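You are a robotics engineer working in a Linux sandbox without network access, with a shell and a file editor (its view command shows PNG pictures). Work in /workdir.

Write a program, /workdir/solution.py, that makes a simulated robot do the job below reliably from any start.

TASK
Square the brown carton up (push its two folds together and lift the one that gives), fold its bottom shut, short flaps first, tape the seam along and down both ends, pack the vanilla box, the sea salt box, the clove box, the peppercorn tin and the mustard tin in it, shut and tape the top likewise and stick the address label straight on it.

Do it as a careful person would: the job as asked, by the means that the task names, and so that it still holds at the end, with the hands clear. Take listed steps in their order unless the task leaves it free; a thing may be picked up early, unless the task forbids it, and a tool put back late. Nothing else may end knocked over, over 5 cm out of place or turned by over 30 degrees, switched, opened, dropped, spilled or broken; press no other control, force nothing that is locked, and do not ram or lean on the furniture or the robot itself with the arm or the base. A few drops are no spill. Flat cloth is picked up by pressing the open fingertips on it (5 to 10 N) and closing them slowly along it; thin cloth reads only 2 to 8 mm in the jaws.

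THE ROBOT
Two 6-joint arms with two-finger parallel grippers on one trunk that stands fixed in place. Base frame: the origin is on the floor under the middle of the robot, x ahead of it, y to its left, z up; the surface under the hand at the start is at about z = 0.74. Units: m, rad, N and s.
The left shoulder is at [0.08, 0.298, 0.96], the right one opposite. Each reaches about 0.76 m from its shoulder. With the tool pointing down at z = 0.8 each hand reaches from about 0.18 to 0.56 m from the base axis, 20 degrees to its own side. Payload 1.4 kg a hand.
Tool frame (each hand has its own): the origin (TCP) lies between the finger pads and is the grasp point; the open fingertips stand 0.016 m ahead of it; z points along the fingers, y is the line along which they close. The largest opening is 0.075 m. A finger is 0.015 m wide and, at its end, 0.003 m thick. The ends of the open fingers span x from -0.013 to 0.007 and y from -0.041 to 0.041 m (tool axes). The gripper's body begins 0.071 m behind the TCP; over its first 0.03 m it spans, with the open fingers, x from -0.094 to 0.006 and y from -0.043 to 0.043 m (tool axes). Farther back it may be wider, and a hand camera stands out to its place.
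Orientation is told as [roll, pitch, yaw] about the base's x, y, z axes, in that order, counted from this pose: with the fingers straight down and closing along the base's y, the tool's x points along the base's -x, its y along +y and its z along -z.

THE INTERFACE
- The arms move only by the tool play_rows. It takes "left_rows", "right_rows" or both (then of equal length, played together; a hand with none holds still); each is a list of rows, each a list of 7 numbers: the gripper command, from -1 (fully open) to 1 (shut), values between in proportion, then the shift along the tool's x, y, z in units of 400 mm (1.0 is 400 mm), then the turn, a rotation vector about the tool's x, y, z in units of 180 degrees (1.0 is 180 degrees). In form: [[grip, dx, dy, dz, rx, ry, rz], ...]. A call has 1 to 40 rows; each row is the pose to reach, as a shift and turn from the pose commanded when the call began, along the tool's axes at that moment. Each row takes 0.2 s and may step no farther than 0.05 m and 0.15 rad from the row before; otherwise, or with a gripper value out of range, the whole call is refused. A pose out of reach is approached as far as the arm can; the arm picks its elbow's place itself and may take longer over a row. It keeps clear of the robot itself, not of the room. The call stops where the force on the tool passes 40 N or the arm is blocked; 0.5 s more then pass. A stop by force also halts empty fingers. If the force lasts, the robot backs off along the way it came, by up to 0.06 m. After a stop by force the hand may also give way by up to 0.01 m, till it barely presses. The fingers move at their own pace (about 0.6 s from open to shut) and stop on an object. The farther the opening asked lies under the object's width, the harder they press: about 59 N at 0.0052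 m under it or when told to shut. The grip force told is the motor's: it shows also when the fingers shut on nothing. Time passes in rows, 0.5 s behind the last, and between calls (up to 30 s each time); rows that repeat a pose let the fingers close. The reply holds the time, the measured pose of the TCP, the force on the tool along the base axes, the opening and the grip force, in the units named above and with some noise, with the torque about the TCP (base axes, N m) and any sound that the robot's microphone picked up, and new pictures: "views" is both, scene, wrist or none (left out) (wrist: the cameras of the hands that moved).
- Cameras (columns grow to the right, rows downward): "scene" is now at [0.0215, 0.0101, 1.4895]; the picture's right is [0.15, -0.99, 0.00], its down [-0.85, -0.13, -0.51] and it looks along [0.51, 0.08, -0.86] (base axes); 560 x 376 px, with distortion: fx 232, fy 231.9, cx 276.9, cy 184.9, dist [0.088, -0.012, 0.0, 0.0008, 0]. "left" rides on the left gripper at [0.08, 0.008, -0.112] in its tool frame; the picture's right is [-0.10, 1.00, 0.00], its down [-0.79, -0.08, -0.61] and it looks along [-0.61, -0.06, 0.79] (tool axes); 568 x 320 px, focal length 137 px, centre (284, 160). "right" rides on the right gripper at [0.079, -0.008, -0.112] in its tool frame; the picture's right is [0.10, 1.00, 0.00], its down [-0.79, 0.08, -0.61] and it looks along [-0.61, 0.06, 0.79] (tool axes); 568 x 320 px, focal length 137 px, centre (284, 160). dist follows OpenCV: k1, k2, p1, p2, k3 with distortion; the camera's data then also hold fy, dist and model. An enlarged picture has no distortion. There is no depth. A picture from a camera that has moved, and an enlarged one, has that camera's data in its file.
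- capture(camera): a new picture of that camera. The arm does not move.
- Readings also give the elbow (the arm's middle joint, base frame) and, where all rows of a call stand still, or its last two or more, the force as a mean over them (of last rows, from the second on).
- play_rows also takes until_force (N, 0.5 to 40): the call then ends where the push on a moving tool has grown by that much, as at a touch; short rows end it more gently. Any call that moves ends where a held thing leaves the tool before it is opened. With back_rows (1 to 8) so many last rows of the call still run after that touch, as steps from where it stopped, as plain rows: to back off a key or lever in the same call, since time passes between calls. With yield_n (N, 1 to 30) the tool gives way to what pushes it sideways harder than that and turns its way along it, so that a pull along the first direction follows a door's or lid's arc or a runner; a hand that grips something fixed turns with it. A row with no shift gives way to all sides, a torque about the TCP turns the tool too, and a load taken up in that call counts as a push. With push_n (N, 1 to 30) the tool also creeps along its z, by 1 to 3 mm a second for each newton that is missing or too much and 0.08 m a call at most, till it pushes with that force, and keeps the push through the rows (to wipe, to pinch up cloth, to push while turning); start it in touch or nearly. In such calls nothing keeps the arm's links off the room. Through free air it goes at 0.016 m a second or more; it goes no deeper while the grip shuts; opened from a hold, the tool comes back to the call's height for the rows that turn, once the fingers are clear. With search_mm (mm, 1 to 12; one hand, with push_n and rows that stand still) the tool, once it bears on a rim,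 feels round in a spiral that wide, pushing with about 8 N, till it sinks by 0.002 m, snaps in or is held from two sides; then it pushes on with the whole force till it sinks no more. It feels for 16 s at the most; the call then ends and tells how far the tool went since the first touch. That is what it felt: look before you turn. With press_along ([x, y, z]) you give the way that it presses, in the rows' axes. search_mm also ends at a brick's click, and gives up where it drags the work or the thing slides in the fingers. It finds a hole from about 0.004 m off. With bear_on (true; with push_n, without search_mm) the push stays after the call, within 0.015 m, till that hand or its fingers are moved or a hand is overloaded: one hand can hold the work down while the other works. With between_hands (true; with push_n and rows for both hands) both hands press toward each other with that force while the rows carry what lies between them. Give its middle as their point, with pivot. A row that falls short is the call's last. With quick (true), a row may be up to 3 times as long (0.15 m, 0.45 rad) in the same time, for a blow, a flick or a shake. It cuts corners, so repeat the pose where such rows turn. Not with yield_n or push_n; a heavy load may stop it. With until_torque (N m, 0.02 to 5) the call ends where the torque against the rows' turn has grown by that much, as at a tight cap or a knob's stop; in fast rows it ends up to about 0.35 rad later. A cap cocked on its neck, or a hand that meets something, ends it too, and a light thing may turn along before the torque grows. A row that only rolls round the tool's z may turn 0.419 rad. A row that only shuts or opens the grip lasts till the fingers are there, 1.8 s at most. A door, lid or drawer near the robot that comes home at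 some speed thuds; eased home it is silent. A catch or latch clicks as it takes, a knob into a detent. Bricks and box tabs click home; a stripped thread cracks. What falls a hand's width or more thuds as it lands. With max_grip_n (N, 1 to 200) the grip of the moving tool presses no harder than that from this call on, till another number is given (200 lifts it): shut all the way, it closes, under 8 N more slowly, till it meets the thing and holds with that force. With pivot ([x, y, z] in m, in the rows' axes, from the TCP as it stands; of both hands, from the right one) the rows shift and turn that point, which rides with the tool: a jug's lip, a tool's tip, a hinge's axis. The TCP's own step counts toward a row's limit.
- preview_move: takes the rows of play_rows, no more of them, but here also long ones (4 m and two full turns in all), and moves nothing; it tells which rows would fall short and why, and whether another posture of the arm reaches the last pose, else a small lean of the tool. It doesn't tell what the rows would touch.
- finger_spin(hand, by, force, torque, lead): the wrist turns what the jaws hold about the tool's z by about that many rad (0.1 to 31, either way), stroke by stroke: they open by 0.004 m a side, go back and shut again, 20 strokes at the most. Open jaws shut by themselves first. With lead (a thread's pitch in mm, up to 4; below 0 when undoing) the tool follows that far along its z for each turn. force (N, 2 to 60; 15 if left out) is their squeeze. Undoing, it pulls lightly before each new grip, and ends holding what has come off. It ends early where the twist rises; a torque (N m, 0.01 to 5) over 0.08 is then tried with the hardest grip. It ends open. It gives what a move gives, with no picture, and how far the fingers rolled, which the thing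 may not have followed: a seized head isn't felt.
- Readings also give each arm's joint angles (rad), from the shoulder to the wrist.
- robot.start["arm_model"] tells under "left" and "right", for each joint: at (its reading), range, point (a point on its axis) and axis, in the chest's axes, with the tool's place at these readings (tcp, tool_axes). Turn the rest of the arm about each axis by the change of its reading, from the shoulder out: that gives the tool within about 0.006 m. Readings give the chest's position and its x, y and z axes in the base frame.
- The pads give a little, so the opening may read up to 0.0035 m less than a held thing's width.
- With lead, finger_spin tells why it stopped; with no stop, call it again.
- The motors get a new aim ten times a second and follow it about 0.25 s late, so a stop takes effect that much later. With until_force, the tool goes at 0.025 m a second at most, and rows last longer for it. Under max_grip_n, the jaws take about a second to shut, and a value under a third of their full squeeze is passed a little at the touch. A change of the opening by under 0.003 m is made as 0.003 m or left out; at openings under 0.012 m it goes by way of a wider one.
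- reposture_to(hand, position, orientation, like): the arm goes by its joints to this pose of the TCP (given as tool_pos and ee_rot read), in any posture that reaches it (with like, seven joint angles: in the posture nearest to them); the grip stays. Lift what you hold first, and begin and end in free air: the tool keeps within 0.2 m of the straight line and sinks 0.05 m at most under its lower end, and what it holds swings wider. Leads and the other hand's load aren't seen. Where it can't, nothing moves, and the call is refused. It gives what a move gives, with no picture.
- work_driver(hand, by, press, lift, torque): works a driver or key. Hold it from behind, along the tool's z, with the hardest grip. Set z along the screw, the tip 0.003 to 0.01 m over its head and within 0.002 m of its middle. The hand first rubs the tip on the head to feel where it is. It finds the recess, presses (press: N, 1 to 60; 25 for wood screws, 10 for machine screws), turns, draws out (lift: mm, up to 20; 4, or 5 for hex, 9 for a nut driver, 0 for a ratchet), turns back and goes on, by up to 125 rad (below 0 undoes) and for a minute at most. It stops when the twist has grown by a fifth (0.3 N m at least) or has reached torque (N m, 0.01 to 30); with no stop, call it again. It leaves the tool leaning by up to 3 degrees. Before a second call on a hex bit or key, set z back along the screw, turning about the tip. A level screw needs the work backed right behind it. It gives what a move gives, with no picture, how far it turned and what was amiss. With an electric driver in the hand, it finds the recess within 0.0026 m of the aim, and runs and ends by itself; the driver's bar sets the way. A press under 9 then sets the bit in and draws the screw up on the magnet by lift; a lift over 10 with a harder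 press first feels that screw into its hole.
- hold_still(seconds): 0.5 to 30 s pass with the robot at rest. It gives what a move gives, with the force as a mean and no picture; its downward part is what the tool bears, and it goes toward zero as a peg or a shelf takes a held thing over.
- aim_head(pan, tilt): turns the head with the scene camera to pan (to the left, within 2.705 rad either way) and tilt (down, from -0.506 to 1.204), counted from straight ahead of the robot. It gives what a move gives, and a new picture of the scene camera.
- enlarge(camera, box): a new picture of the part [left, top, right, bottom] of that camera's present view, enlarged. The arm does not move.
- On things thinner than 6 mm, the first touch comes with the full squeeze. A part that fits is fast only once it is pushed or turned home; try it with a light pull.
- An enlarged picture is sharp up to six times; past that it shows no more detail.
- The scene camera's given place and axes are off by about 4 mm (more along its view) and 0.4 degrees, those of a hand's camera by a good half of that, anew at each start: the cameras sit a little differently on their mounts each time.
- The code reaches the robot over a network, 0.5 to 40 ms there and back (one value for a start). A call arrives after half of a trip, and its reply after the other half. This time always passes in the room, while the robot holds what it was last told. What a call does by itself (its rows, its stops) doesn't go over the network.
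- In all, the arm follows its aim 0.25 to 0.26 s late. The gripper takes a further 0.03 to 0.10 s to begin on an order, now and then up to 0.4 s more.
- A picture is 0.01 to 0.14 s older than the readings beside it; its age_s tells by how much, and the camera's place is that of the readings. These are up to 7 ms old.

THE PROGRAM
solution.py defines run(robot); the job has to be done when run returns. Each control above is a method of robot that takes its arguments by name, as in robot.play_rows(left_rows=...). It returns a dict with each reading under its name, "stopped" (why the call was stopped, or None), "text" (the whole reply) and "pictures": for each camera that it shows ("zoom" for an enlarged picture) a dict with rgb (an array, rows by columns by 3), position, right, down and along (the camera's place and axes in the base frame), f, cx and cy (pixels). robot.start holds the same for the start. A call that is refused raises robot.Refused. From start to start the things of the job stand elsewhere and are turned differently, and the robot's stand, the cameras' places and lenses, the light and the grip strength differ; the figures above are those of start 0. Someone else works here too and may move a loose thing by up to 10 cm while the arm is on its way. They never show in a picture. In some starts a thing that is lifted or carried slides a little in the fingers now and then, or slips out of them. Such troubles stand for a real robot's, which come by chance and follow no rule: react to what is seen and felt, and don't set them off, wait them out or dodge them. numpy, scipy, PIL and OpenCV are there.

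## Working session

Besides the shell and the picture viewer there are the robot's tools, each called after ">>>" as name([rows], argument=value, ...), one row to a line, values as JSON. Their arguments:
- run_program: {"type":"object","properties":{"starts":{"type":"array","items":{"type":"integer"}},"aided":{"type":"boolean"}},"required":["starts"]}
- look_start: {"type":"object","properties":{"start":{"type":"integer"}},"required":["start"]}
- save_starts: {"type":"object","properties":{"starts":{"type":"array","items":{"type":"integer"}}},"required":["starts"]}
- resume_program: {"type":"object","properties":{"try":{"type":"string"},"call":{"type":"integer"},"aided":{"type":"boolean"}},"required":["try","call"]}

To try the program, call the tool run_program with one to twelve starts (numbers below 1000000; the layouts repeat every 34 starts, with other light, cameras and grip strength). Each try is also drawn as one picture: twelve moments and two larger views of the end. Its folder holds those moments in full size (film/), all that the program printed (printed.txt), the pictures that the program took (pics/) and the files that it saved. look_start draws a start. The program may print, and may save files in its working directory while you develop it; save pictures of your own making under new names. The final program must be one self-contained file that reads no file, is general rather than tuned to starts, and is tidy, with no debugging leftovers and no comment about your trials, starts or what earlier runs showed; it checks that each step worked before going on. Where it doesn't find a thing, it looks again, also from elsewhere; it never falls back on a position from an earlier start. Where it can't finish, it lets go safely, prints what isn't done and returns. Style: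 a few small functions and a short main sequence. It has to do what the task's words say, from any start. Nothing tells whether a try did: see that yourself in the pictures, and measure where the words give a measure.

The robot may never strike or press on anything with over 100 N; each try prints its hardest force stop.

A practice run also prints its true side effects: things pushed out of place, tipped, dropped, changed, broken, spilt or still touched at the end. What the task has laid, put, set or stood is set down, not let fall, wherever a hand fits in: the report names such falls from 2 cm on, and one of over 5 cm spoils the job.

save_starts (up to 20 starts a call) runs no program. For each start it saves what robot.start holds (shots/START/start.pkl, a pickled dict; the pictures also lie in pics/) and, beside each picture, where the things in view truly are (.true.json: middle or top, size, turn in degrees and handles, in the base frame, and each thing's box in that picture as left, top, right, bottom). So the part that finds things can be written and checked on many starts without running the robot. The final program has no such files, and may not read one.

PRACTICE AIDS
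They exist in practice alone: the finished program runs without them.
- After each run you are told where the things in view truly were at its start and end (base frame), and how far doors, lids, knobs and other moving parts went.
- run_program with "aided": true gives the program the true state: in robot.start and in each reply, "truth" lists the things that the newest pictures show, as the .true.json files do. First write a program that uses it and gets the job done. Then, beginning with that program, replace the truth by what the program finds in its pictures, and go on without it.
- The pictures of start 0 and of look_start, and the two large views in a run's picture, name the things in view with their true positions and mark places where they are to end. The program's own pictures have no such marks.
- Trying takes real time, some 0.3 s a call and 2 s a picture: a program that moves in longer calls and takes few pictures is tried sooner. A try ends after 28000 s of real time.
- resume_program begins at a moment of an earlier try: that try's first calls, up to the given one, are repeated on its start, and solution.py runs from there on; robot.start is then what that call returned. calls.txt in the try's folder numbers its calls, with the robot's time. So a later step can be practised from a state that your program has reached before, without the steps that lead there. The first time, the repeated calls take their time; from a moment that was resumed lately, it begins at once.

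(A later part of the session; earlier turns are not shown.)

```bash
cd /workdir && cat src/g_items.py src/i_flaps.py
```

```text
# ---------------------------------------------------------------- the goods

class Grip:
    """How a hand holds one of the goods: the tool's axes and place in the frame of that thing."""

    def __init__(self, hand, thing, side, lean):
        self.hand, self.thing, self.side, self.width = hand, thing, side, thing.size[1 - side // 90]
        self.axes, self.place = attitude(side, lean), max(thing.size[2] - 0.008, 0.023) * Z
        self.opening = min(OPEN, self.width + 0.03)

    def best(self, places, axes, opening, boxes, cost):
        """Of some paths of the tool, the best one: its score and its waypoints."""
        self.hand.tip = np.zeros(3)
        axes = np.broadcast_to(axes, places.shape + (3,))
        score = rate(self.hand, places, axes, opening, boxes) - cost
        return score.max(), [way(p, R) for p, R in zip(places[score.argmax()], axes[score.argmax()])]

    def taking(self, boxes, slack=(0,)):
        """The way down to the thing; the jaws may meet it askew by the angles in slack."""
        thing = self.thing
        g = grid(range(0, 360, 15) if thing.round else (0, 180), [0] if thing.round else slack, slack)
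        axes = rz(thing.place[2] + g[:, 0] + g[:, 1]) @ turn(rz(self.side) @ X, g[:, 2] * DEG) @ self.axes
        down = thing.at(*self.place) + 0.01 * np.abs(np.sin(g[:, 2:] * DEG)) * Z
        cost = ((g[:, 1:] / 16) ** 2).sum(1) + 50 * max(0, self.width - 0.054)
        return self.best(np.stack([down + 0.03 * Z - 0.04 * axes[..., 2], down], 1), axes[:, None], self.opening, boxes, cost)

    def setting(self, spots, worth, boxes, toward):
        """The way down to one of some spots on the table, if possible with the thing's length toward a point."""
        g = grid(range(len(spots)), range(0, 360, 20))
        spots, worth, frames = spots[g[:, 0].astype(int)], worth[g[:, 0].astype(int)], rz(g[:, 1])
        askew = wrap(g[:, 1] - np.arctan2(*(spots - toward).T[1::-1]) / DEG, 180) * (not self.thing.round)
        down = spots + frames @ self.place
        return self.best(np.stack([down + 0.05 * Z, down], 1), (frames @ self.axes)[:, None], self.width + 0.02, boxes, (askew / 50) ** 2 - worth)

    def stowing(self, carton, boxes):
        """The way down into the carton and along its floor to the thing's slot, and a first step back."""
        thing, height = self.thing, vec(1, 0.7, 0.4, 0.15, 0.02, 0, 0.15)
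        g = grid((-100, -90, -80, 80, 90, 100) if thing.round else (-90, 90), (-12, -6, 0, 6, 12), range(-18, 19, 6), (0, 15, 30))
        frames = carton.frame()[1] @ rx(g[:, 1]) @ ry(g[:, 2]) @ rz(g[:, 0])
        floor = np.array([carton.at(*xy, 0.006 - HEIGHT / 2) for xy in [thing.entry] * 5 + [thing.slot] * 2])
        middles = floor + ((np.abs(frames[:, 2]) @ thing.size / 2)[:, None] + 0.19 * height)[..., None] * Z
        frames = turn(unit(np.cross(floor[0] - self.hand.base, Z)), g[:, 3:] * height ** 2 * DEG) @ frames[:, None]
        places = middles + frames @ (self.place - thing.size[2] / 2 * Z)
        boxes = [box for box in boxes if box[2] > TABLE + 0.012]
        return self.best(places, frames @ self.axes, self.width + 0.008, boxes, ((g[:, 1:3] / 25) ** 2).sum(1) + g[:, 3] / 200)

    def frame(self, p, R):
        """Where the thing is when the tool is at a pose."""
        return p - R @ self.axes.T @ self.place, R @ self.axes.T

    def holds(self):
        return abs(self.hand.width - self.width) < 0.007


def pick(bench, grip, points):
    """Take one of the goods, after a last look at where it stands."""
    hand, thing, before = grip.hand, grip.thing, grip.thing.place
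    bench.approach({hand: dict(points[0], opening=grip.opening)})
    if not bench.sight(hand, thing):
        raise Failed('the %s is not where it was' % thing.name)
    shift, twist = vec(*(thing.place - before)[:2], 0), rz((thing.place - before)[2] * (not thing.round))
    above, down = (way(point['p'] + shift, twist @ point['R']) for point in points)
    bench.move({hand: [above, down]}, 0.08)
    if hand.lag() < 0.014:
        bench.move({hand: way(opening=SHUT, rows=6)}, max_grip_n=16)
    if not grip.holds() or hand.opening:
        bench.move({hand: [way(opening=grip.opening, rows=3), above]}, 0.1)
        raise Failed('the hand did not get the %s' % thing.name)
    corners = grid(*[(-0.5, 0, 0.5)] * 3) * thing.size + thing.size[2] / 2 * Z
    hand.load = np.column_stack([(corners - grip.place) @ grip.axes, np.full(27, 0.002)])
    bench.held[hand] = grip
    bench.move({hand: way(down['p'] + 0.05 * Z)}, 0.1)


def lay(bench, grip, points, opening, back):
    """Set what a hand holds down along some waypoints, let go and draw back."""
    hand = grip.hand
    bench.move({hand: points[:-1] + [dict(points[-1], push=-1.5 * Z)]}, 0.07)
    if not grip.holds():
        raise Failed('the %s slipped from the hand' % grip.thing.name)
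    origin, R = grip.frame(*hand.pose())
    grip.thing.place = vec(*origin[:2], np.arctan2(R[1, 0], R[0, 0]) / DEG)
    hand.load = np.zeros((0, 4))
    del bench.held[hand]
    bench.move({hand: [way(opening=opening, push=np.zeros(3), rows=4)] + back}, 0.12)


def free_spots(bench, hand, thing, zone):
    """Places on the table for a thing, clear of the others and handy for packing, and what each is worth."""
    spots = grid(np.arange(0.22, 0.7, 0.02), np.arange(-0.2, 0.7, 0.02), [TABLE])
    radius = 0.006 + 0.42 * np.linalg.norm(thing.size[:2])
    apart = lambda boxes: np.min([distance(spots + 0.005 * Z, box) for box in boxes], 0) - radius
    room, reach = apart(bench.boxes(thing)[1:]), np.linalg.norm((spots - bench.left.base)[:, :2], axis=1)
    worth = 30 * np.minimum(room, 0.045) - 60 * np.clip(0.02 - apart(zone), 0, 0.1) - 15 * np.maximum(np.abs(reach - 0.34) - 0.08, 0) - 1.35
    good = (room > 0.012) & (bench.inside(spots) > radius + 0.01) & (np.linalg.norm((spots - hand.base)[:, :2], axis=1) < 0.68)
    best = np.flatnonzero(good)[np.argsort(-worth[good])[:60:3]]
    return spots[best], worth[best]


def shift(bench, thing, zone):
    """Move one of the goods to a better place on the table, out of a zone."""
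    boxes, plans = bench.boxes(thing), []
    for hand in bench.hands:
        spots, worth = free_spots(bench, hand, thing, zone)
        for side, lean in grid((0, 90) if 0.055 < thing.size[0] < 0.07 else [0], range(0, 71, 10)).astype(int):
            grip = Grip(hand, thing, side, lean)
            score, taking = grip.taking(boxes, range(-30, 31, 10))
            if score > -9 and len(spots):
                more, setting = grip.setting(spots, worth, boxes, bench.left.base)
                plans.append((score + more - lean / 100, grip, taking, setting))
    score, grip, taking, setting = max(plans, key=lambda plan: plan[0], default=(-99,) * 4)
    if score < -20:
        raise Failed('no hand can move the ' + thing.name)
    bench.park(bench.hands[grip.hand is bench.left], wide=True)
    pick(bench, grip, taking)
    bench.approach({grip.hand: setting[0]}, boxes)
    lay(bench, grip, setting, grip.width + 0.02, setting[:1])


def plan_packing(bench, thing, carton):
    """The best grip that takes a thing from the table into a carton: how far it falls short of the ideal, the grip and the way to the thing."""
    boxes, plans = bench.boxes(thing, bench.carton) + carton.boxes(), []
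    for lean in range(-20, 51, 10):
        grip = Grip(bench.left, thing, 0, lean)
        plans.append((grip.stowing(carton, carton.boxes())[0], grip, *grip.taking(boxes)))
    ideal = max(plan[0] for plan in plans) + 1.5
    return min(((ideal - stowing - min(score, 1.5), grip, taking) for stowing, grip, score, taking in plans), key=lambda plan: plan[0])


def make_room(bench, zone):
    """Move the goods that stand in a zone, or where they could not be packed from."""
    ready = bench.carton.but(place=bench.site, shear=90.0, standing=True, low=np.full(4, 90.0), high=vec(0, -30, 0, -30))
    for thing in sorted(bench.items, key=lambda thing: -thing.place[1]):
        for _ in range(2):
            near = min(distance(thing.solids()[0], box).min() for box in zone) < 0.005
            if not near and plan_packing(bench, thing, ready)[0] < 1.0:
                break
            insist(bench, shift, thing, zone)


def in_fingers(bench, grip):
    """Correct a grip by how the thing shows between the fingers."""
    def slid(numbers):
        other = copy.copy(grip)
        other.axes, other.place = grip.axes @ ry(numbers[2]), grip.place + grip.axes @ vec(numbers[0], 0, numbers[1])
        return other

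    def model(numbers):
        origin, R = slid(numbers).frame(*grip.hand.pose())
        return [(view, [origin + form(box) @ R.T for form, box in grip.thing.parts])]

    view = bench.glance(grip.hand)
    image = view.closed(grip.thing.colour(view).astype(np.float32), grip.hand.pose()[0], 0.008)
    numbers, met = match(model, [image], np.zeros(3), vec(0.006, 0.004, 6), (0.014, 0.01, 0.006, 0.004, 0.004))
    return slid(numbers) if met[0] > 0.5 else grip


def pack(bench, thing):
    """Put one of the goods into the open carton."""
    if thing in bench.packed:
        return
    bench.park()
    carton = bench.see_carton()
    if plan_packing(bench, thing, carton)[0] > 1.6:
        shift(bench, thing, [site_zone(bench)])
    shortfall, grip, taking = plan_packing(bench, thing, carton)
    if shortfall > 10:
        raise Failed('no grip takes the %s into the carton' % thing.name)
    boxes = bench.boxes(thing)
    pick(bench, grip, taking)
    bench.approach({grip.hand: grip.stowing(carton, boxes)[1][0]}, boxes)
    grip = in_fingers(bench, grip)
    points = grip.stowing(carton, boxes)[1]
    lay(bench, grip, points[:-1], grip.width + 0.008, [points[-1]] + points[2::-1])
    bench.packed.append(thing)


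# ---------------------------------------------------------------- the flaps

FAR, LEFT, NEAR, RIGHT = range(4)


def short_wall(hand):
    return LEFT if hand.sign > 0 else RIGHT


def flap_angle(carton, wall, point):
    """How far a high flap is bent in if a point lies on its outer face."""
    hinge, inward = carton.flap(wall, 0, 0.003, 0)
    return wrap(np.arctan2((point - hinge) @ inward, (point - hinge)[2]) / DEG - 60) + 60


def fold_short_flaps(bench, depth, seconds):
    """Bend both short flaps well past level and hold them there, so that they spring back to about level."""
    carton, routes = bench.carton, {}
    if carton.low.min() > 60:
        steer(bench, bench.site)
    else:
        roll_over(bench, True)
    F = carton.frame()[1]
    for hand in bench.hands:
        hand.tip, wall, points = vec(0, 0, 0.016), short_wall(hand), []
        first = min(carton.high[wall], 70)
        for angle, off in [(first, 0.025), *[(angle, 0.004) for angle in np.linspace(first, depth, 20)]]:
            place, inward = carton.flap(wall, angle, off, 0.058)
            lean = np.interp(angle, [-30, 10, 90, 130, 150], [58, 45, 40, 32, 27])
            points.append(way(place, F @ attitude(-90 * hand.sign, lean), push=inward * np.clip(angle / 35, 0, 3.5)))
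        routes[hand] = suited(hand, points, 0.03, fixtures(bench), (-10, 0, 10), (0, 5))
    bench.approach({hand: dict(route[0], opening=0.03) for hand, route in routes.items()})
    bench.move({hand: route[1:-2] for hand, route in routes.items()}, 0.08)
    bench.track({hand: route[-2:] + route[-1:] for hand, route in routes.items()}, 3.0)
    bent = min(flap_angle(carton, short_wall(hand), hand.pose()[0]) for hand in routes)
    bench.wait(seconds)
    bench.move({hand: [way(point['p'], point['R'], push=np.zeros(3)) for point in route[:8:-2]] + [way(carton.at(0, 0.07 * hand.sign, 0.15))]
                for hand, route in routes.items()}, 0.1)
    carton.high[[LEFT, RIGHT]] = 0.63 * bent - 4
    if bent < depth - 20:
        raise Failed('the short flaps did not go in')


def spread_short_flaps(bench):
    """Bend the short flaps outward, to let the hand in."""
    carton, routes = steer(bench, bench.site), {}
    for hand in bench.hands:
        hand.tip, wall = vec(0, 0, 0.016), short_wall(hand)
        inside, axes = carton.flap(wall, carton.high[wall], -0.028)[0], carton.frame()[1] @ attitude(0, 25)
        points = [way(inside + 0.035 * Z, axes), way(inside, axes)]
        for angle in np.linspace(carton.high[wall], -62, 9):
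            place, inward = carton.flap(wall, angle, -0.006)
            points.append(way(place, axes, push=inward * np.clip(angle / 15, -3, 0)))
        routes[hand] = suited(hand, points, SHUT, fixtures(bench), range(-30, 31, 15), (-10, 0, 10))
    bench.approach({hand: dict(route[0], opening=SHUT) for hand, route in routes.items()})
    bench.move({hand: route[1:] for hand, route in routes.items()}, 0.06)
    bench.wait(10)
    bench.move({hand: [way(point['p'], push=np.zeros(3)) for point in route[:2:-1] + route[:1]] for hand, route in routes.items()}, 0.1)
    carton.high[[LEFT, RIGHT]] = -32
    bench.park()
    if bench.see_carton(flaps=12).high[[LEFT, RIGHT]].max() > -15:
        raise Failed('the short flaps did not stay spread')


def long_flap_route(bench, hand, along):
    """Waypoints on which a hand folds its long flap: one in front of it, then one every 8.5 degrees from 5 to 90."""
    carton, points = bench.carton, []
    hand.tip, wall = FINGERTIP, FAR if hand is bench.left else NEAR
    for i, angle in enumerate([min(carton.high[wall], 0), *np.linspace(5, 90, 11)]):
        off = 0.03 if i == 0 else np.interp(angle, [0, 45, 90], [0.008, 0.004, 0.002]) if wall == FAR else 0.003
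        place, inward = carton.flap(wall, angle, off, np.interp(angle, [0, 30, 90], [0.062, 0.064, 0.056]), along)
        axes = attitude(-87, 59) if wall == FAR else carton.frame()[1] @ attitude(0, np.interp(angle, [10, 55], [48, 60]))
        points.append(way(place, axes, push=np.clip(angle / 4, 0, 5) * inward * vec(1, 1, min(1, angle / 60))))
    opening = SHUT if wall == FAR else OPEN
    points = suited(hand, points, opening, fixtures(bench), range(-12, 13, 6) if wall == FAR else [0], range(-10, 11, 5))
    return [dict(point, opening=opening) for point in points]


def fold_together(bench, routes):
    """Fold both long flaps at once, which does not push the carton sideways."""
    bench.approach({hand: route[0] for hand, route in routes.items()})
    bench.track({hand: route[1:] for hand, route in routes.items()}, give_up=0.03)


def fold_in_turn(bench, routes):
    """Fold the long flaps while the right hand keeps the short ones down till the far flap covers them."""
    (left, right), carton = bench.hands, bench.carton
    over = lambda x, z, **more: way(carton.at(x, 0, 0.05 + z), carton.frame()[1] @ attitude(0, 25), **more)
    plug = suited(right, [over(-0.02, 0.06), over(-0.02, 0.022), over(-0.04, 0.018), over(-0.04, -0.012, push=-4 * Z),
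                          over(-0.04, 0.012, push=np.zeros(3)), over(-0.035, 0.04), over(-0.035, 0.1)], OPEN, fixtures(bench), leans=(0, 5, 10, 15))
    bench.approach({right: dict(plug[0], opening=OPEN), left: routes[left][0]})
    bench.move({right: plug[1:4]}, 0.05)
    bench.track({left: routes[left][1:7]}, give_up=0.03)
    bench.move({right: plug[4:]}, 0.08)
    bench.move({right: [way(carton.at(-0.11, 0, 0.16), routes[right][0]['R']), routes[right][0]]}, 0.12)
    bench.settle(right)
    bench.move({right: routes[right][1:4]}, 0.08)
    bench.track({left: routes[left][7:]}, give_up=0.03)
    bench.track({right: routes[right][4:]}, give_up=0.03)


def fold_long_flaps(bench, ways):
    """Fold both long flaps over the short ones, and hold them till their creases have set."""
    carton, fold_them = steer(bench, bench.slant), next(ways)
    routes = {hand: long_flap_route(bench, hand, 0.088 * (fold_them is fold_in_turn and hand is bench.left)) for hand in bench.hands[::-1]}
    try:
        fold_them(bench, routes)
        bench.move({hand: way(push=-6.5 * Z) for hand in routes})
        if max(hand.pose()[0][2] for hand in routes) > carton.at(0, 0, HEIGHT / 2 + 0.016)[2]:
            raise Failed('the long flaps did not close')
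        bench.wait(30)
        carton.high[[FAR, NEAR]] = 54
    finally:
        bench.move({hand: [way(hand.pose()[0], push=np.zeros(3))] + [way(point['p']) for point in route[-2:5:-2] if point['p'][2] > hand.pose()[0][2]]
                    + [way(carton.at(0.07 * hand.sign, 0, 0.15))] for hand, route in routes.items()}, 0.1)
```

```bash
cd /workdir && cat src/h_carton.py src/l_main.py
```

```text
# ---------------------------------------------------------------- moving and squaring the carton

FINGERTIP = vec(0.004, 0, 0.016)
AT_FOLD = {'left': (vec(0.004, -0.003, 0.016), rx(-33) @ attitude(0, 15), SHUT), 'right': (vec(0.004, 0.0075, 0.016), rx(38) @ attitude(0, 15), 0.009)}
FLAT_RIM = np.vstack([grid(np.linspace(-0.126, 0.126, 13), (-0.255, 0.105), [0]), grid((-0.126, 0.126), np.linspace(-0.255, 0.105, 19), [0])])


def fixtures(bench):
    """What has to stay where it is, as obstacles."""
    return bench.boxes(bench.carton, *bench.items)


def choose_site(bench):
    """Choose where the carton is worked on, in easy reach and clear of the feeder, the leaflet and the table's edge."""
    spots = grid(np.arange(0.39, 0.47, 0.005), np.arange(-0.02, 0.13, 0.005), [0.8])
    room = np.min([distance(spots, box) for box in fixtures(bench)[1:]], 0)
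    score = np.minimum(room - 0.24, 0) + np.minimum(bench.inside(spots) - 0.11, 0) - 0.3 * np.linalg.norm(spots[:, :2] - (0.425, 0), axis=1)
    bench.site = vec(*spots[score.argmax(), :2], 0)


def site_zone(bench):
    return upright(bench.site[0] + 0.015, bench.site[1], (0.36, 0.4, 0.1), TABLE)


def fold(angle):
    """Where the right fold is when the carton has opened by an angle, from the middle of the wall that it lies on."""
    return vec(0, -LENGTH / 2 - WIDTH * np.cos(angle * DEG), 0.002 + WIDTH * np.sin(angle * DEG))


def flat_room(bench, places):
    """The gap that the flat carton leaves to the fixtures at some places."""
    rims = (places * vec(1, 1, 0) + (TABLE + 0.005) * Z)[..., None, :] + FLAT_RIM @ np.swapaxes(rz(places[..., 2]), -1, -2)
    return np.min([distance(rims, box).min(-1) for box in fixtures(bench)[1:]], 0)


def rate_squaring(bench, places):
    """How good some places of the flat carton are for squaring it; under zero they will not do."""
    origins, frames = places * vec(1, 1, 0) + TABLE * Z, rz(places[:, 2])
    scores = [100 * flat_room(bench, places), 100 * bench.inside(origins + frames @ fold(0)) - 3, 100 * bench.inside(origins) - 7]
    for hand, path in zip(bench.hands, ([vec(0, 0.117, 0.002)], [fold(2) - 0.012 * Y, fold(45), fold(90), fold(135)])):
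        hand.tip, axes, opening = AT_FOLD[hand.side]
        tips = origins[:, None] + np.array(path) @ np.swapaxes(frames, 1, 2)
        scores.append(rate(hand, tips, (frames @ axes)[:, None], opening, fixtures(bench)[1:]) - 2.0)
    lifting = bench.right.solve(origins + frames @ vec(-0.018, -0.12, 0.118), frames @ ry(-68) @ attitude(90, 52, 180))[1]
    return np.min(scores + [10 * lifting], 0)


def slide_path(start, via, goal):
    """Places of the flat carton on the way from start by via to goal; its middle moves in straight lines."""
    middle = lambda place, sign: place + sign * apply(rz(place[..., 2]), WIDTH / 2 * Y)
    t = np.linspace(0, 1, 7)[:, None]
    a, b, c = (middle(place, -1)[..., None, :] for place in np.broadcast_arrays(start, via, goal))
    return middle(np.concatenate([a + t * (b - a), b + t[1:] * (c - b)], -2), 1)


def plan_slide(bench):
    """The way of the flat carton to a place where it can be squared, as a list of places."""
    start = bench.carton.place
    places = np.vstack([start, grid(np.arange(0.36, 0.51, 0.02), np.arange(-0.04, 0.25, 0.02), range(-30, 31, 10))])
    effort = np.linalg.norm((places - start) * vec(1, 1, 0.002), axis=1) + np.linalg.norm((places - bench.site) * vec(1, 1, 0.003), axis=1)
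    goal = places[(np.minimum(rate_squaring(bench, places), 1.2) - 3 * effort + 0.3 * (places == start).all(1)).argmax()]
    detours = grid(np.arange(-0.09, 0.1, 0.03), np.arange(-0.09, 0.1, 0.03), vec(-0.4, 0, 0.4) * (goal - start)[2])
    paths = slide_path(start, slide_path(start, start, goal)[9] + detours, goal)
    room = np.minimum(flat_room(bench, paths), np.minimum(0.012, flat_room(bench, start) + np.linspace(0, 0.04, 13)))
    support = bench.inside(paths - apply(rz(paths[..., 2]), WIDTH / 2 * Y)).min(1)
    return paths[(room.sum(1) + np.minimum(support - 0.07, 0) - 0.05 * np.linalg.norm(detours * vec(1, 1, 0.001), axis=1)).argmax()]


def squaring_zone(bench):
    """Where the flat carton and the hands will pass, as boxes."""
    path = plan_slide(bench)
    flat = lambda place, y, size: block(vec(*place[:2], TABLE) + rz(place[2]) @ (y * Y), rz(place[2]), size)
    return [flat(place, -0.075, (0.27, 0.38, 0.1)) for place in path[1:]] + [flat(path[-1], 0.06, (0.28, 0.24, 0.1)), site_zone(bench)]


def slide(bench, path):
    """Slide the flat carton along some places with a fingertip of each hand."""
    middles = path * vec(1, 1, 0) - apply(rz(path[:, 2]), WIDTH / 2 * Y) + (TABLE + 0.008) * Z
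    turns, back = rz(path[:, 2] - path[:, 2].mean()), np.clip(0.43 - middles[:, 0].mean(), -0.03, 0.03)
    routes = {}
    for hand in bench.hands:
        hand.tip = FINGERTIP
        points = [way(p, attitude(-45 * hand.sign, 30), push=-6 * Z) for p in middles + turns @ vec(back, 0.095 * hand.sign, 0)]
        beside = upright(0.45, middles[:, 1].mean() - 0.15 * hand.sign, (1, 0.33, 0.6), TABLE)
        routes[hand] = suited(hand, points, SHUT, bench.boxes(bench.carton)[1:] + [beside], range(-75, 76, 15), range(-24, 9, 8))
    bench.approach({hand: way(route[0]['p'] + 0.04 * Z, route[0]['R'], opening=SHUT) for hand, route in routes.items()})
    bench.move({hand: [way(route[0]['p']), dict(route[0], rows=3)] for hand, route in routes.items()}, 0.06)
    bench.track({hand: route[1:] + route[-1:] for hand, route in routes.items()}, 6.0, np.diag([1.0, 1, 0]))
    bench.move({hand: [way(hand.pose()[0], push=np.zeros(3)), way(hand.pose()[0] + 0.06 * Z)] for hand in routes}, 0.08)


def lay_out(bench):
    """Bring the flat carton to where both hands get at its folds."""
    for _ in range(8):
        bench.park()
        carton = bench.see_carton(0.5, 0.01)
        path = plan_slide(bench)
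        if np.linalg.norm((path[-1] - carton.place) * vec(1, 1, 0.002)) < 0.03 and rate_squaring(bench, carton.place[None])[0] > 0:
            return
        within = (np.abs(path - carton.place) < vec(0.15, 0.15, 36)).all(1)
        path = path[:max(2, within.cumprod().sum())]
        slide(bench, path[np.unique(np.linspace(0, len(path) - 1, 5).round().astype(int))])
        carton.place = path[-1]
    raise Failed('the flat carton does not slide into place')


def on_table(carton, point):
    return carton.at(*point - (BOARD + WIDTH / 2) * Z)


def meet_folds(bench, start):
    """Set a fingertip behind the left fold and push the carton against it with another. Gives how far that one lies off its fold."""
    (left, right), carton = bench.hands, bench.carton
    F = carton.frame()[1]
    outside = {left: on_table(carton, vec(0.004, LENGTH / 2 + 0.008, 0.002)), right: on_table(carton, fold(start) + vec(0.004, -0.012, 0))}
    for hand in outside:
        hand.tip = AT_FOLD[hand.side][0]
    bench.approach({hand: way(outside[hand] + 0.025 * Z, F @ AT_FOLD[hand.side][1], opening=AT_FOLD[hand.side][2]) for hand in outside})
    bench.move({hand: way(outside[hand], push=-1.5 * Z * (hand is left or start < 8)) for hand in outside}, 0.05)
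    raised = (right.pose()[0] - outside[right])[2] + 0.001
    carton.place = carton.place + F @ vec(0, (left.pose()[0] - outside[left]) @ F @ Y + 0.011, 0)
    end = on_table(carton, fold(start)) + raised * Z
    bench.move({right: [way(outside[right] + raised * Z, push=np.zeros(3)), way(end), way(push=F @ (4 * Y))]}, 0.03)
    bench.move({left: way(push=F @ vec(0, -6, -2)), right: way(push=F @ (6 * Y))})
    return raised * Z + F @ Y * ((right.pose()[0] - end) @ F @ Y)


def open_tube(bench, start, force):
    """Push the folds together and lift the right one till the carton is square."""
    (left, right), carton = bench.hands, bench.carton
    offset, F = meet_folds(bench, start), carton.frame()[1]
    apart = lambda: np.linalg.norm(left.pose()[0] - right.pose()[0])
    chord = lambda angle: np.linalg.norm(fold(angle) - vec(0, LENGTH / 2, 0.002))

    def bend(angles, force):
        pushes = [F @ rx(-angle) @ vec(0, np.interp(angle, [20, 40, 60], [force, min(force, 7), 3.5]), 1.5) for angle in angles]
        bench.move({right: [way(on_table(carton, fold(angle)) + offset, push=push) for angle, push in zip(angles, pushes)],
                    left: [way(push=-push * vec(1, 1, 0) - 2 * Z) for push in pushes]}, 0.05)

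    slack = apart() - chord(start)
    if start < 40:
        bend([start + 3, *np.arange(start + 3, 44, 3), 44], force)
        if abs(apart() - chord(44) - slack) > 0.013:
            bend([30, 20, 10, 3], 3)
            raise Failed('the folds did not give')
    bend(np.arange(np.clip(start, 44, 86) + 4, 93, 4), force)


def square_up(bench, forces):
    """Open the carton and bend it well past square, so that it springs back to square."""
    (left, right), carton = bench.hands, bench.carton
    bench.park()
    if bench.see_carton(25, 0.01 if carton.shear > 170 else 3).shear > 170:
        carton.shear = 178.0
        lay_out(bench)
    open_tube(bench, 180 - carton.shear, next(forces))
    F, carton.shear = carton.frame()[1], 88.0
    bench.move({left: [way(push=np.zeros(3)), way(on_table(carton, vec(-0.01, LENGTH / 2 + 0.03, 0.03)))]})
    bench.park(left)
    press = lambda angle, force: way(on_table(carton, fold(angle)), push=force * F @ vec(0, 0.2 - np.cos(angle * DEG), -np.sin(angle * DEG)))
    bench.move({right: [press(angle, 4) for angle in range(96, 137, 4)]})
    bench.wait(30)
    bench.move({right: [press(angle, 1) for angle in range(130, 105, -4)]})
    bench.move({right: [way(on_table(carton, fold(100) + 0.012 * Z), push=np.zeros(3)), way(on_table(carton, fold(90) + vec(0, -0.07, 0.04)))]}, 0.05)
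    bench.park()
    if abs(bench.see_carton(25).shear - 90) > 8:
        raise Failed('the carton does not stay square')


def lifting_route(bench, hand, middles, frames):
    """Waypoints on which two fingertips go to an end wall, go along with the carton and leave it.
    Their pads grip only while the fingers stand within 40 degrees of square to the wall."""
    hand.tip, t = vec(0.005, 0, 0.016), np.clip(np.linspace(-1 / 3, 4 / 3, 11), 0, 1)
    near, up = (0.035, 0.018) if bench.carton.standing else (0.022, 0.038)
    away = np.outer([1] + [0] * 9 + [1], (0, 0.02 * hand.sign, 0.012))
    places = middles + frames @ vec(-near, 0.1085 * hand.sign, up) + away
    g = grid((15, 30, *range(40, 81, 5)), (26, 32, 38), (26, 32, 38, 48, 58)[:3 + 2 * bench.carton.braced()], (0, 8))
    axes = frames @ ry(-g[:, :1] - g[:, 3:] * (t - 0.5)) @ attitude(-90 * hand.sign, 90 - g[:, 1:2] - t ** 3 * (g[:, 2:3] - g[:, 1:2]), 180)
    score = rate(hand, np.broadcast_to(places, axes.shape[:-1]), axes, 0.05, bench.boxes(bench.carton)) - (((g - (55, 32, 32, 0)) / (50, 40, 16, 10)) ** 2).sum(1)
    return [way(p, R, push=-9 * hand.sign * frame @ Y) for p, R, frame in zip(places, axes[score.argmax()], frames)]


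def lift_to_site(bench, after, angle):
    """Take the carton between both hands by its ends, turn its near side up by an angle and set it down as it is to be after."""
    carton, t = bench.carton, np.linspace(0, 1, 7)
    (start, F), end = carton.frame(), after.frame()[0]
    frames = np.array([F] * 2 + list(rz((1 - t) * carton.place[2]) @ ry(angle * t)) + [ry(angle)] * 2)
    lowest = ((np.vstack(carton.solids()).reshape(-1, 3) - start) @ F @ frames[2:-2, 2].T).min(0)
    middles = np.array([start] * 2 + [vec(*(start + k * (end - start))[:2], TABLE + 0.02 - z) for k, z in zip(t, lowest)] + [end] * 2)
    routes = {hand: lifting_route(bench, hand, middles, frames) for hand in bench.hands}
    bench.approach({hand: dict(route[0], opening=0.05) for hand, route in routes.items()})
    bench.move({hand: [way(route[1]['p']), dict(route[1], rows=3)] for hand, route in routes.items()}, 0.05)
    if abs(np.linalg.norm(bench.left.pose()[0] - bench.right.pose()[0]) - 0.217) > 0.018:
        raise Failed('the hands did not get the carton between them')
    bench.move({hand: route[2:-2] for hand, route in routes.items()}, 0.1)
    before = carton.but(place=after.place)
    vars(carton).update(vars(after))
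    bench.move({hand: [route[-2], way(push=route[-2]['push'] - Z, rows=2), way(push=np.zeros(3)), way(route[-1]['p'])] for hand, route in routes.items()}, 0.05)
    bench.park()
    try:
        bench.see_carton()
    except Failed:
        vars(carton).update(vars(before))
        raise


def roll_over(bench, standing):
    """Turn the carton's near side up, so that it stands if it lay and lies if it stood."""
    bench.park()
    carton = bench.see_carton()
    if (np.abs(carton.place - bench.site) > vec(0.025, 0.035, 10)).any():
        lift_to_site(bench, carton.but(place=bench.site), 0)
    if carton.standing != standing:
        low, high = (carton.low, carton.high) if carton.standing else (np.where(carton.high > 60, 90.0, 0.0), np.zeros(4))
        lift_to_site(bench, carton.but(place=bench.site, standing=standing, low=low, high=high, shear=90.0), 90)


def spin(bench, goal, sides):
    """Turn the standing carton on the table between two fingertips, at its long sides or at its ends."""
    carton, routes = bench.carton, {}
    start, above = carton.place, 0.02 if carton.low.min() < 60 else 0.03
    for hand in bench.hands:
        hand.tip, points = FINGERTIP, []
        for t, gap in [(0, 0.025), *[(t, 0) for t in np.linspace(0, 1, 7)], (1, 0.025)]:
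            place = start + t * (goal - start)
            (middle, F), yaw = carton.frame(place), place[2]
            out = hand.sign * F @ (X if sides else Y)
            if hand is bench.left:
                axes = attitude(-92 if sides else 0.9 * yaw - 90, 58)
            else:
                axes = attitude(yaw + 5, 58) if sides else attitude(80 + 0.14 * yaw, 62, 0.35 * yaw)
            points.append(way(middle + out * ((WIDTH if sides else LENGTH) / 2 + BOARD + gap) + above * Z, axes, push=-5 * out))
        routes[hand] = suited(hand, points, SHUT, bench.boxes(carton), range(-20, 21, 10), range(-18, 13, 6))
    bench.approach({hand: dict(route[0], opening=SHUT) for hand, route in routes.items()})
    bench.move({hand: [way(route[1]['p']), dict(route[1], rows=3)] for hand, route in routes.items()}, 0.05)
    bench.move({hand: route[2:-1] for hand, route in routes.items()}, 0.08)
    carton.place = goal + vec(0, 0, (start - goal)[2] * (0 if sides else 0.2))
    bench.move({hand: [way(push=np.zeros(3)), way(route[-1]['p'])] for hand, route in routes.items()}, 0.05)


def steer(bench, goal):
    """Bring the standing carton to a place, and see it there."""
    for _ in range(6):
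        bench.park()
        now = bench.see_carton().place
        if (np.abs(now - goal) < vec(0.018, 0.018, 6)).all():
            return bench.carton
        sides = now[2] > (33 if goal[2] > 45 else 50)
        yaw = max(goal[2], 38) if sides else min(1.15 * goal[2] - 0.15 * now[2], 52)
        part = np.clip((yaw - now[2]) / (goal[2] - now[2]), 0, 1) if abs(goal[2] - now[2]) > 15 else 1
        spin(bench, vec(*(now + part * (goal - now))[:2], yaw), sides)
    raise Failed('the carton does not turn into place')


# ---------------------------------------------------------------- the job

def let_go(bench, keep=False):
    """Stop pushing and set down what is held; if keep, the left hand and the gun stay as they are."""
    for hand, held in list(bench.held.items()):
        if hand.width < 0.008:
            hand.load, hand.mass = np.zeros((0, 4)), 0.0
            del bench.held[hand]
        elif isinstance(held, Grip):
            boxes = bench.boxes(held.thing)
            points = held.setting(*free_spots(bench, hand, held.thing, [site_zone(bench)]), boxes, hand.base)[1]
            bench.approach({hand: points[0]}, boxes)
            lay(bench, held, points, held.width + 0.02, points[:1])
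        elif not keep:
            lay_gun(bench, bench.gun_rest if held is TAPING else bench.gun.place, 0.08)
    hands = [hand for hand in bench.hands[keep:] if hand not in bench.held]
    if hands:
        bench.move({hand: way(hand.pose()[0], push=np.zeros(3)) for hand in hands})
        bench.park(*hands)


def insist(bench, step, *details, keep=False):
    """Do a step; where it goes wrong, let go, look for the thing that it is about, and try again."""
    for tries_left in (3, 2, 1, 0):
        try:
            return step(bench, *details)
        except Failed as trouble:
            if not tries_left:
                raise
            print('Trying again:', trouble)
            let_go(bench, keep)
            if details and isinstance(details[0], Thing) and bench.right not in bench.held:
                bench.seek(details[:1], 1 if details[0] in bench.items else -1)


def prepare(bench):
    insist(bench, survey)
    insist(bench, calibrate, np.random.default_rng(0))
    choose_site(bench)
    choose_slant(bench)
    choose_gun_rest(bench)
    make_room(bench, squaring_zone(bench))


def square_carton(bench):
    insist(bench, square_up, itertools.cycle((18, 22, 25)))
    insist(bench, roll_over, True)


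def shut_bottom(bench):
    insist(bench, fold_short_flaps, 150, 60)
    insist(bench, fold_long_flaps, itertools.chain([fold_together], itertools.repeat(fold_in_turn)))


def pack_goods(bench):
    insist(bench, steer, bench.site)
    insist(bench, roll_over, False)
    insist(bench, roll_over, True)
    insist(bench, spread_short_flaps)
    for thing in bench.items:
        insist(bench, pack, thing)


def shut_top(bench):
    insist(bench, fold_short_flaps, 132, 30)
    insist(bench, fold_long_flaps, itertools.repeat(fold_in_turn))


def put_gun_back(bench):
    insist(bench, carry_gun, bench.gun, bench.gun_home)


def label_carton(bench):
    insist(bench, steer, choose_labelling_place(bench))
    insist(bench, stick_label, bench.label)


STEPS = [('looking over the table', prepare), ('squaring the carton', square_carton), ('shutting its bottom', shut_bottom),
         ('taping its bottom', tape_seam), ('packing it', pack_goods), ('shutting its top', shut_top), ('taping its top', tape_seam),
         ('putting the tape gun back', put_gun_back), ('sticking the label on', label_carton)]


def run(robot):
    bench, steps = Bench(robot), list(STEPS)
    try:
        while steps:
            steps[0][1](bench)
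            steps.pop(0)
    except (Failed, robot.Refused) as trouble:
        print('Stopped: %s. Not done: %s.' % (trouble, ', '.join(name for name, _ in steps)))
    try:
        let_go(bench)
    except (Failed, robot.Refused) as trouble:
        print('The hands are not clear: %s.' % trouble)
```

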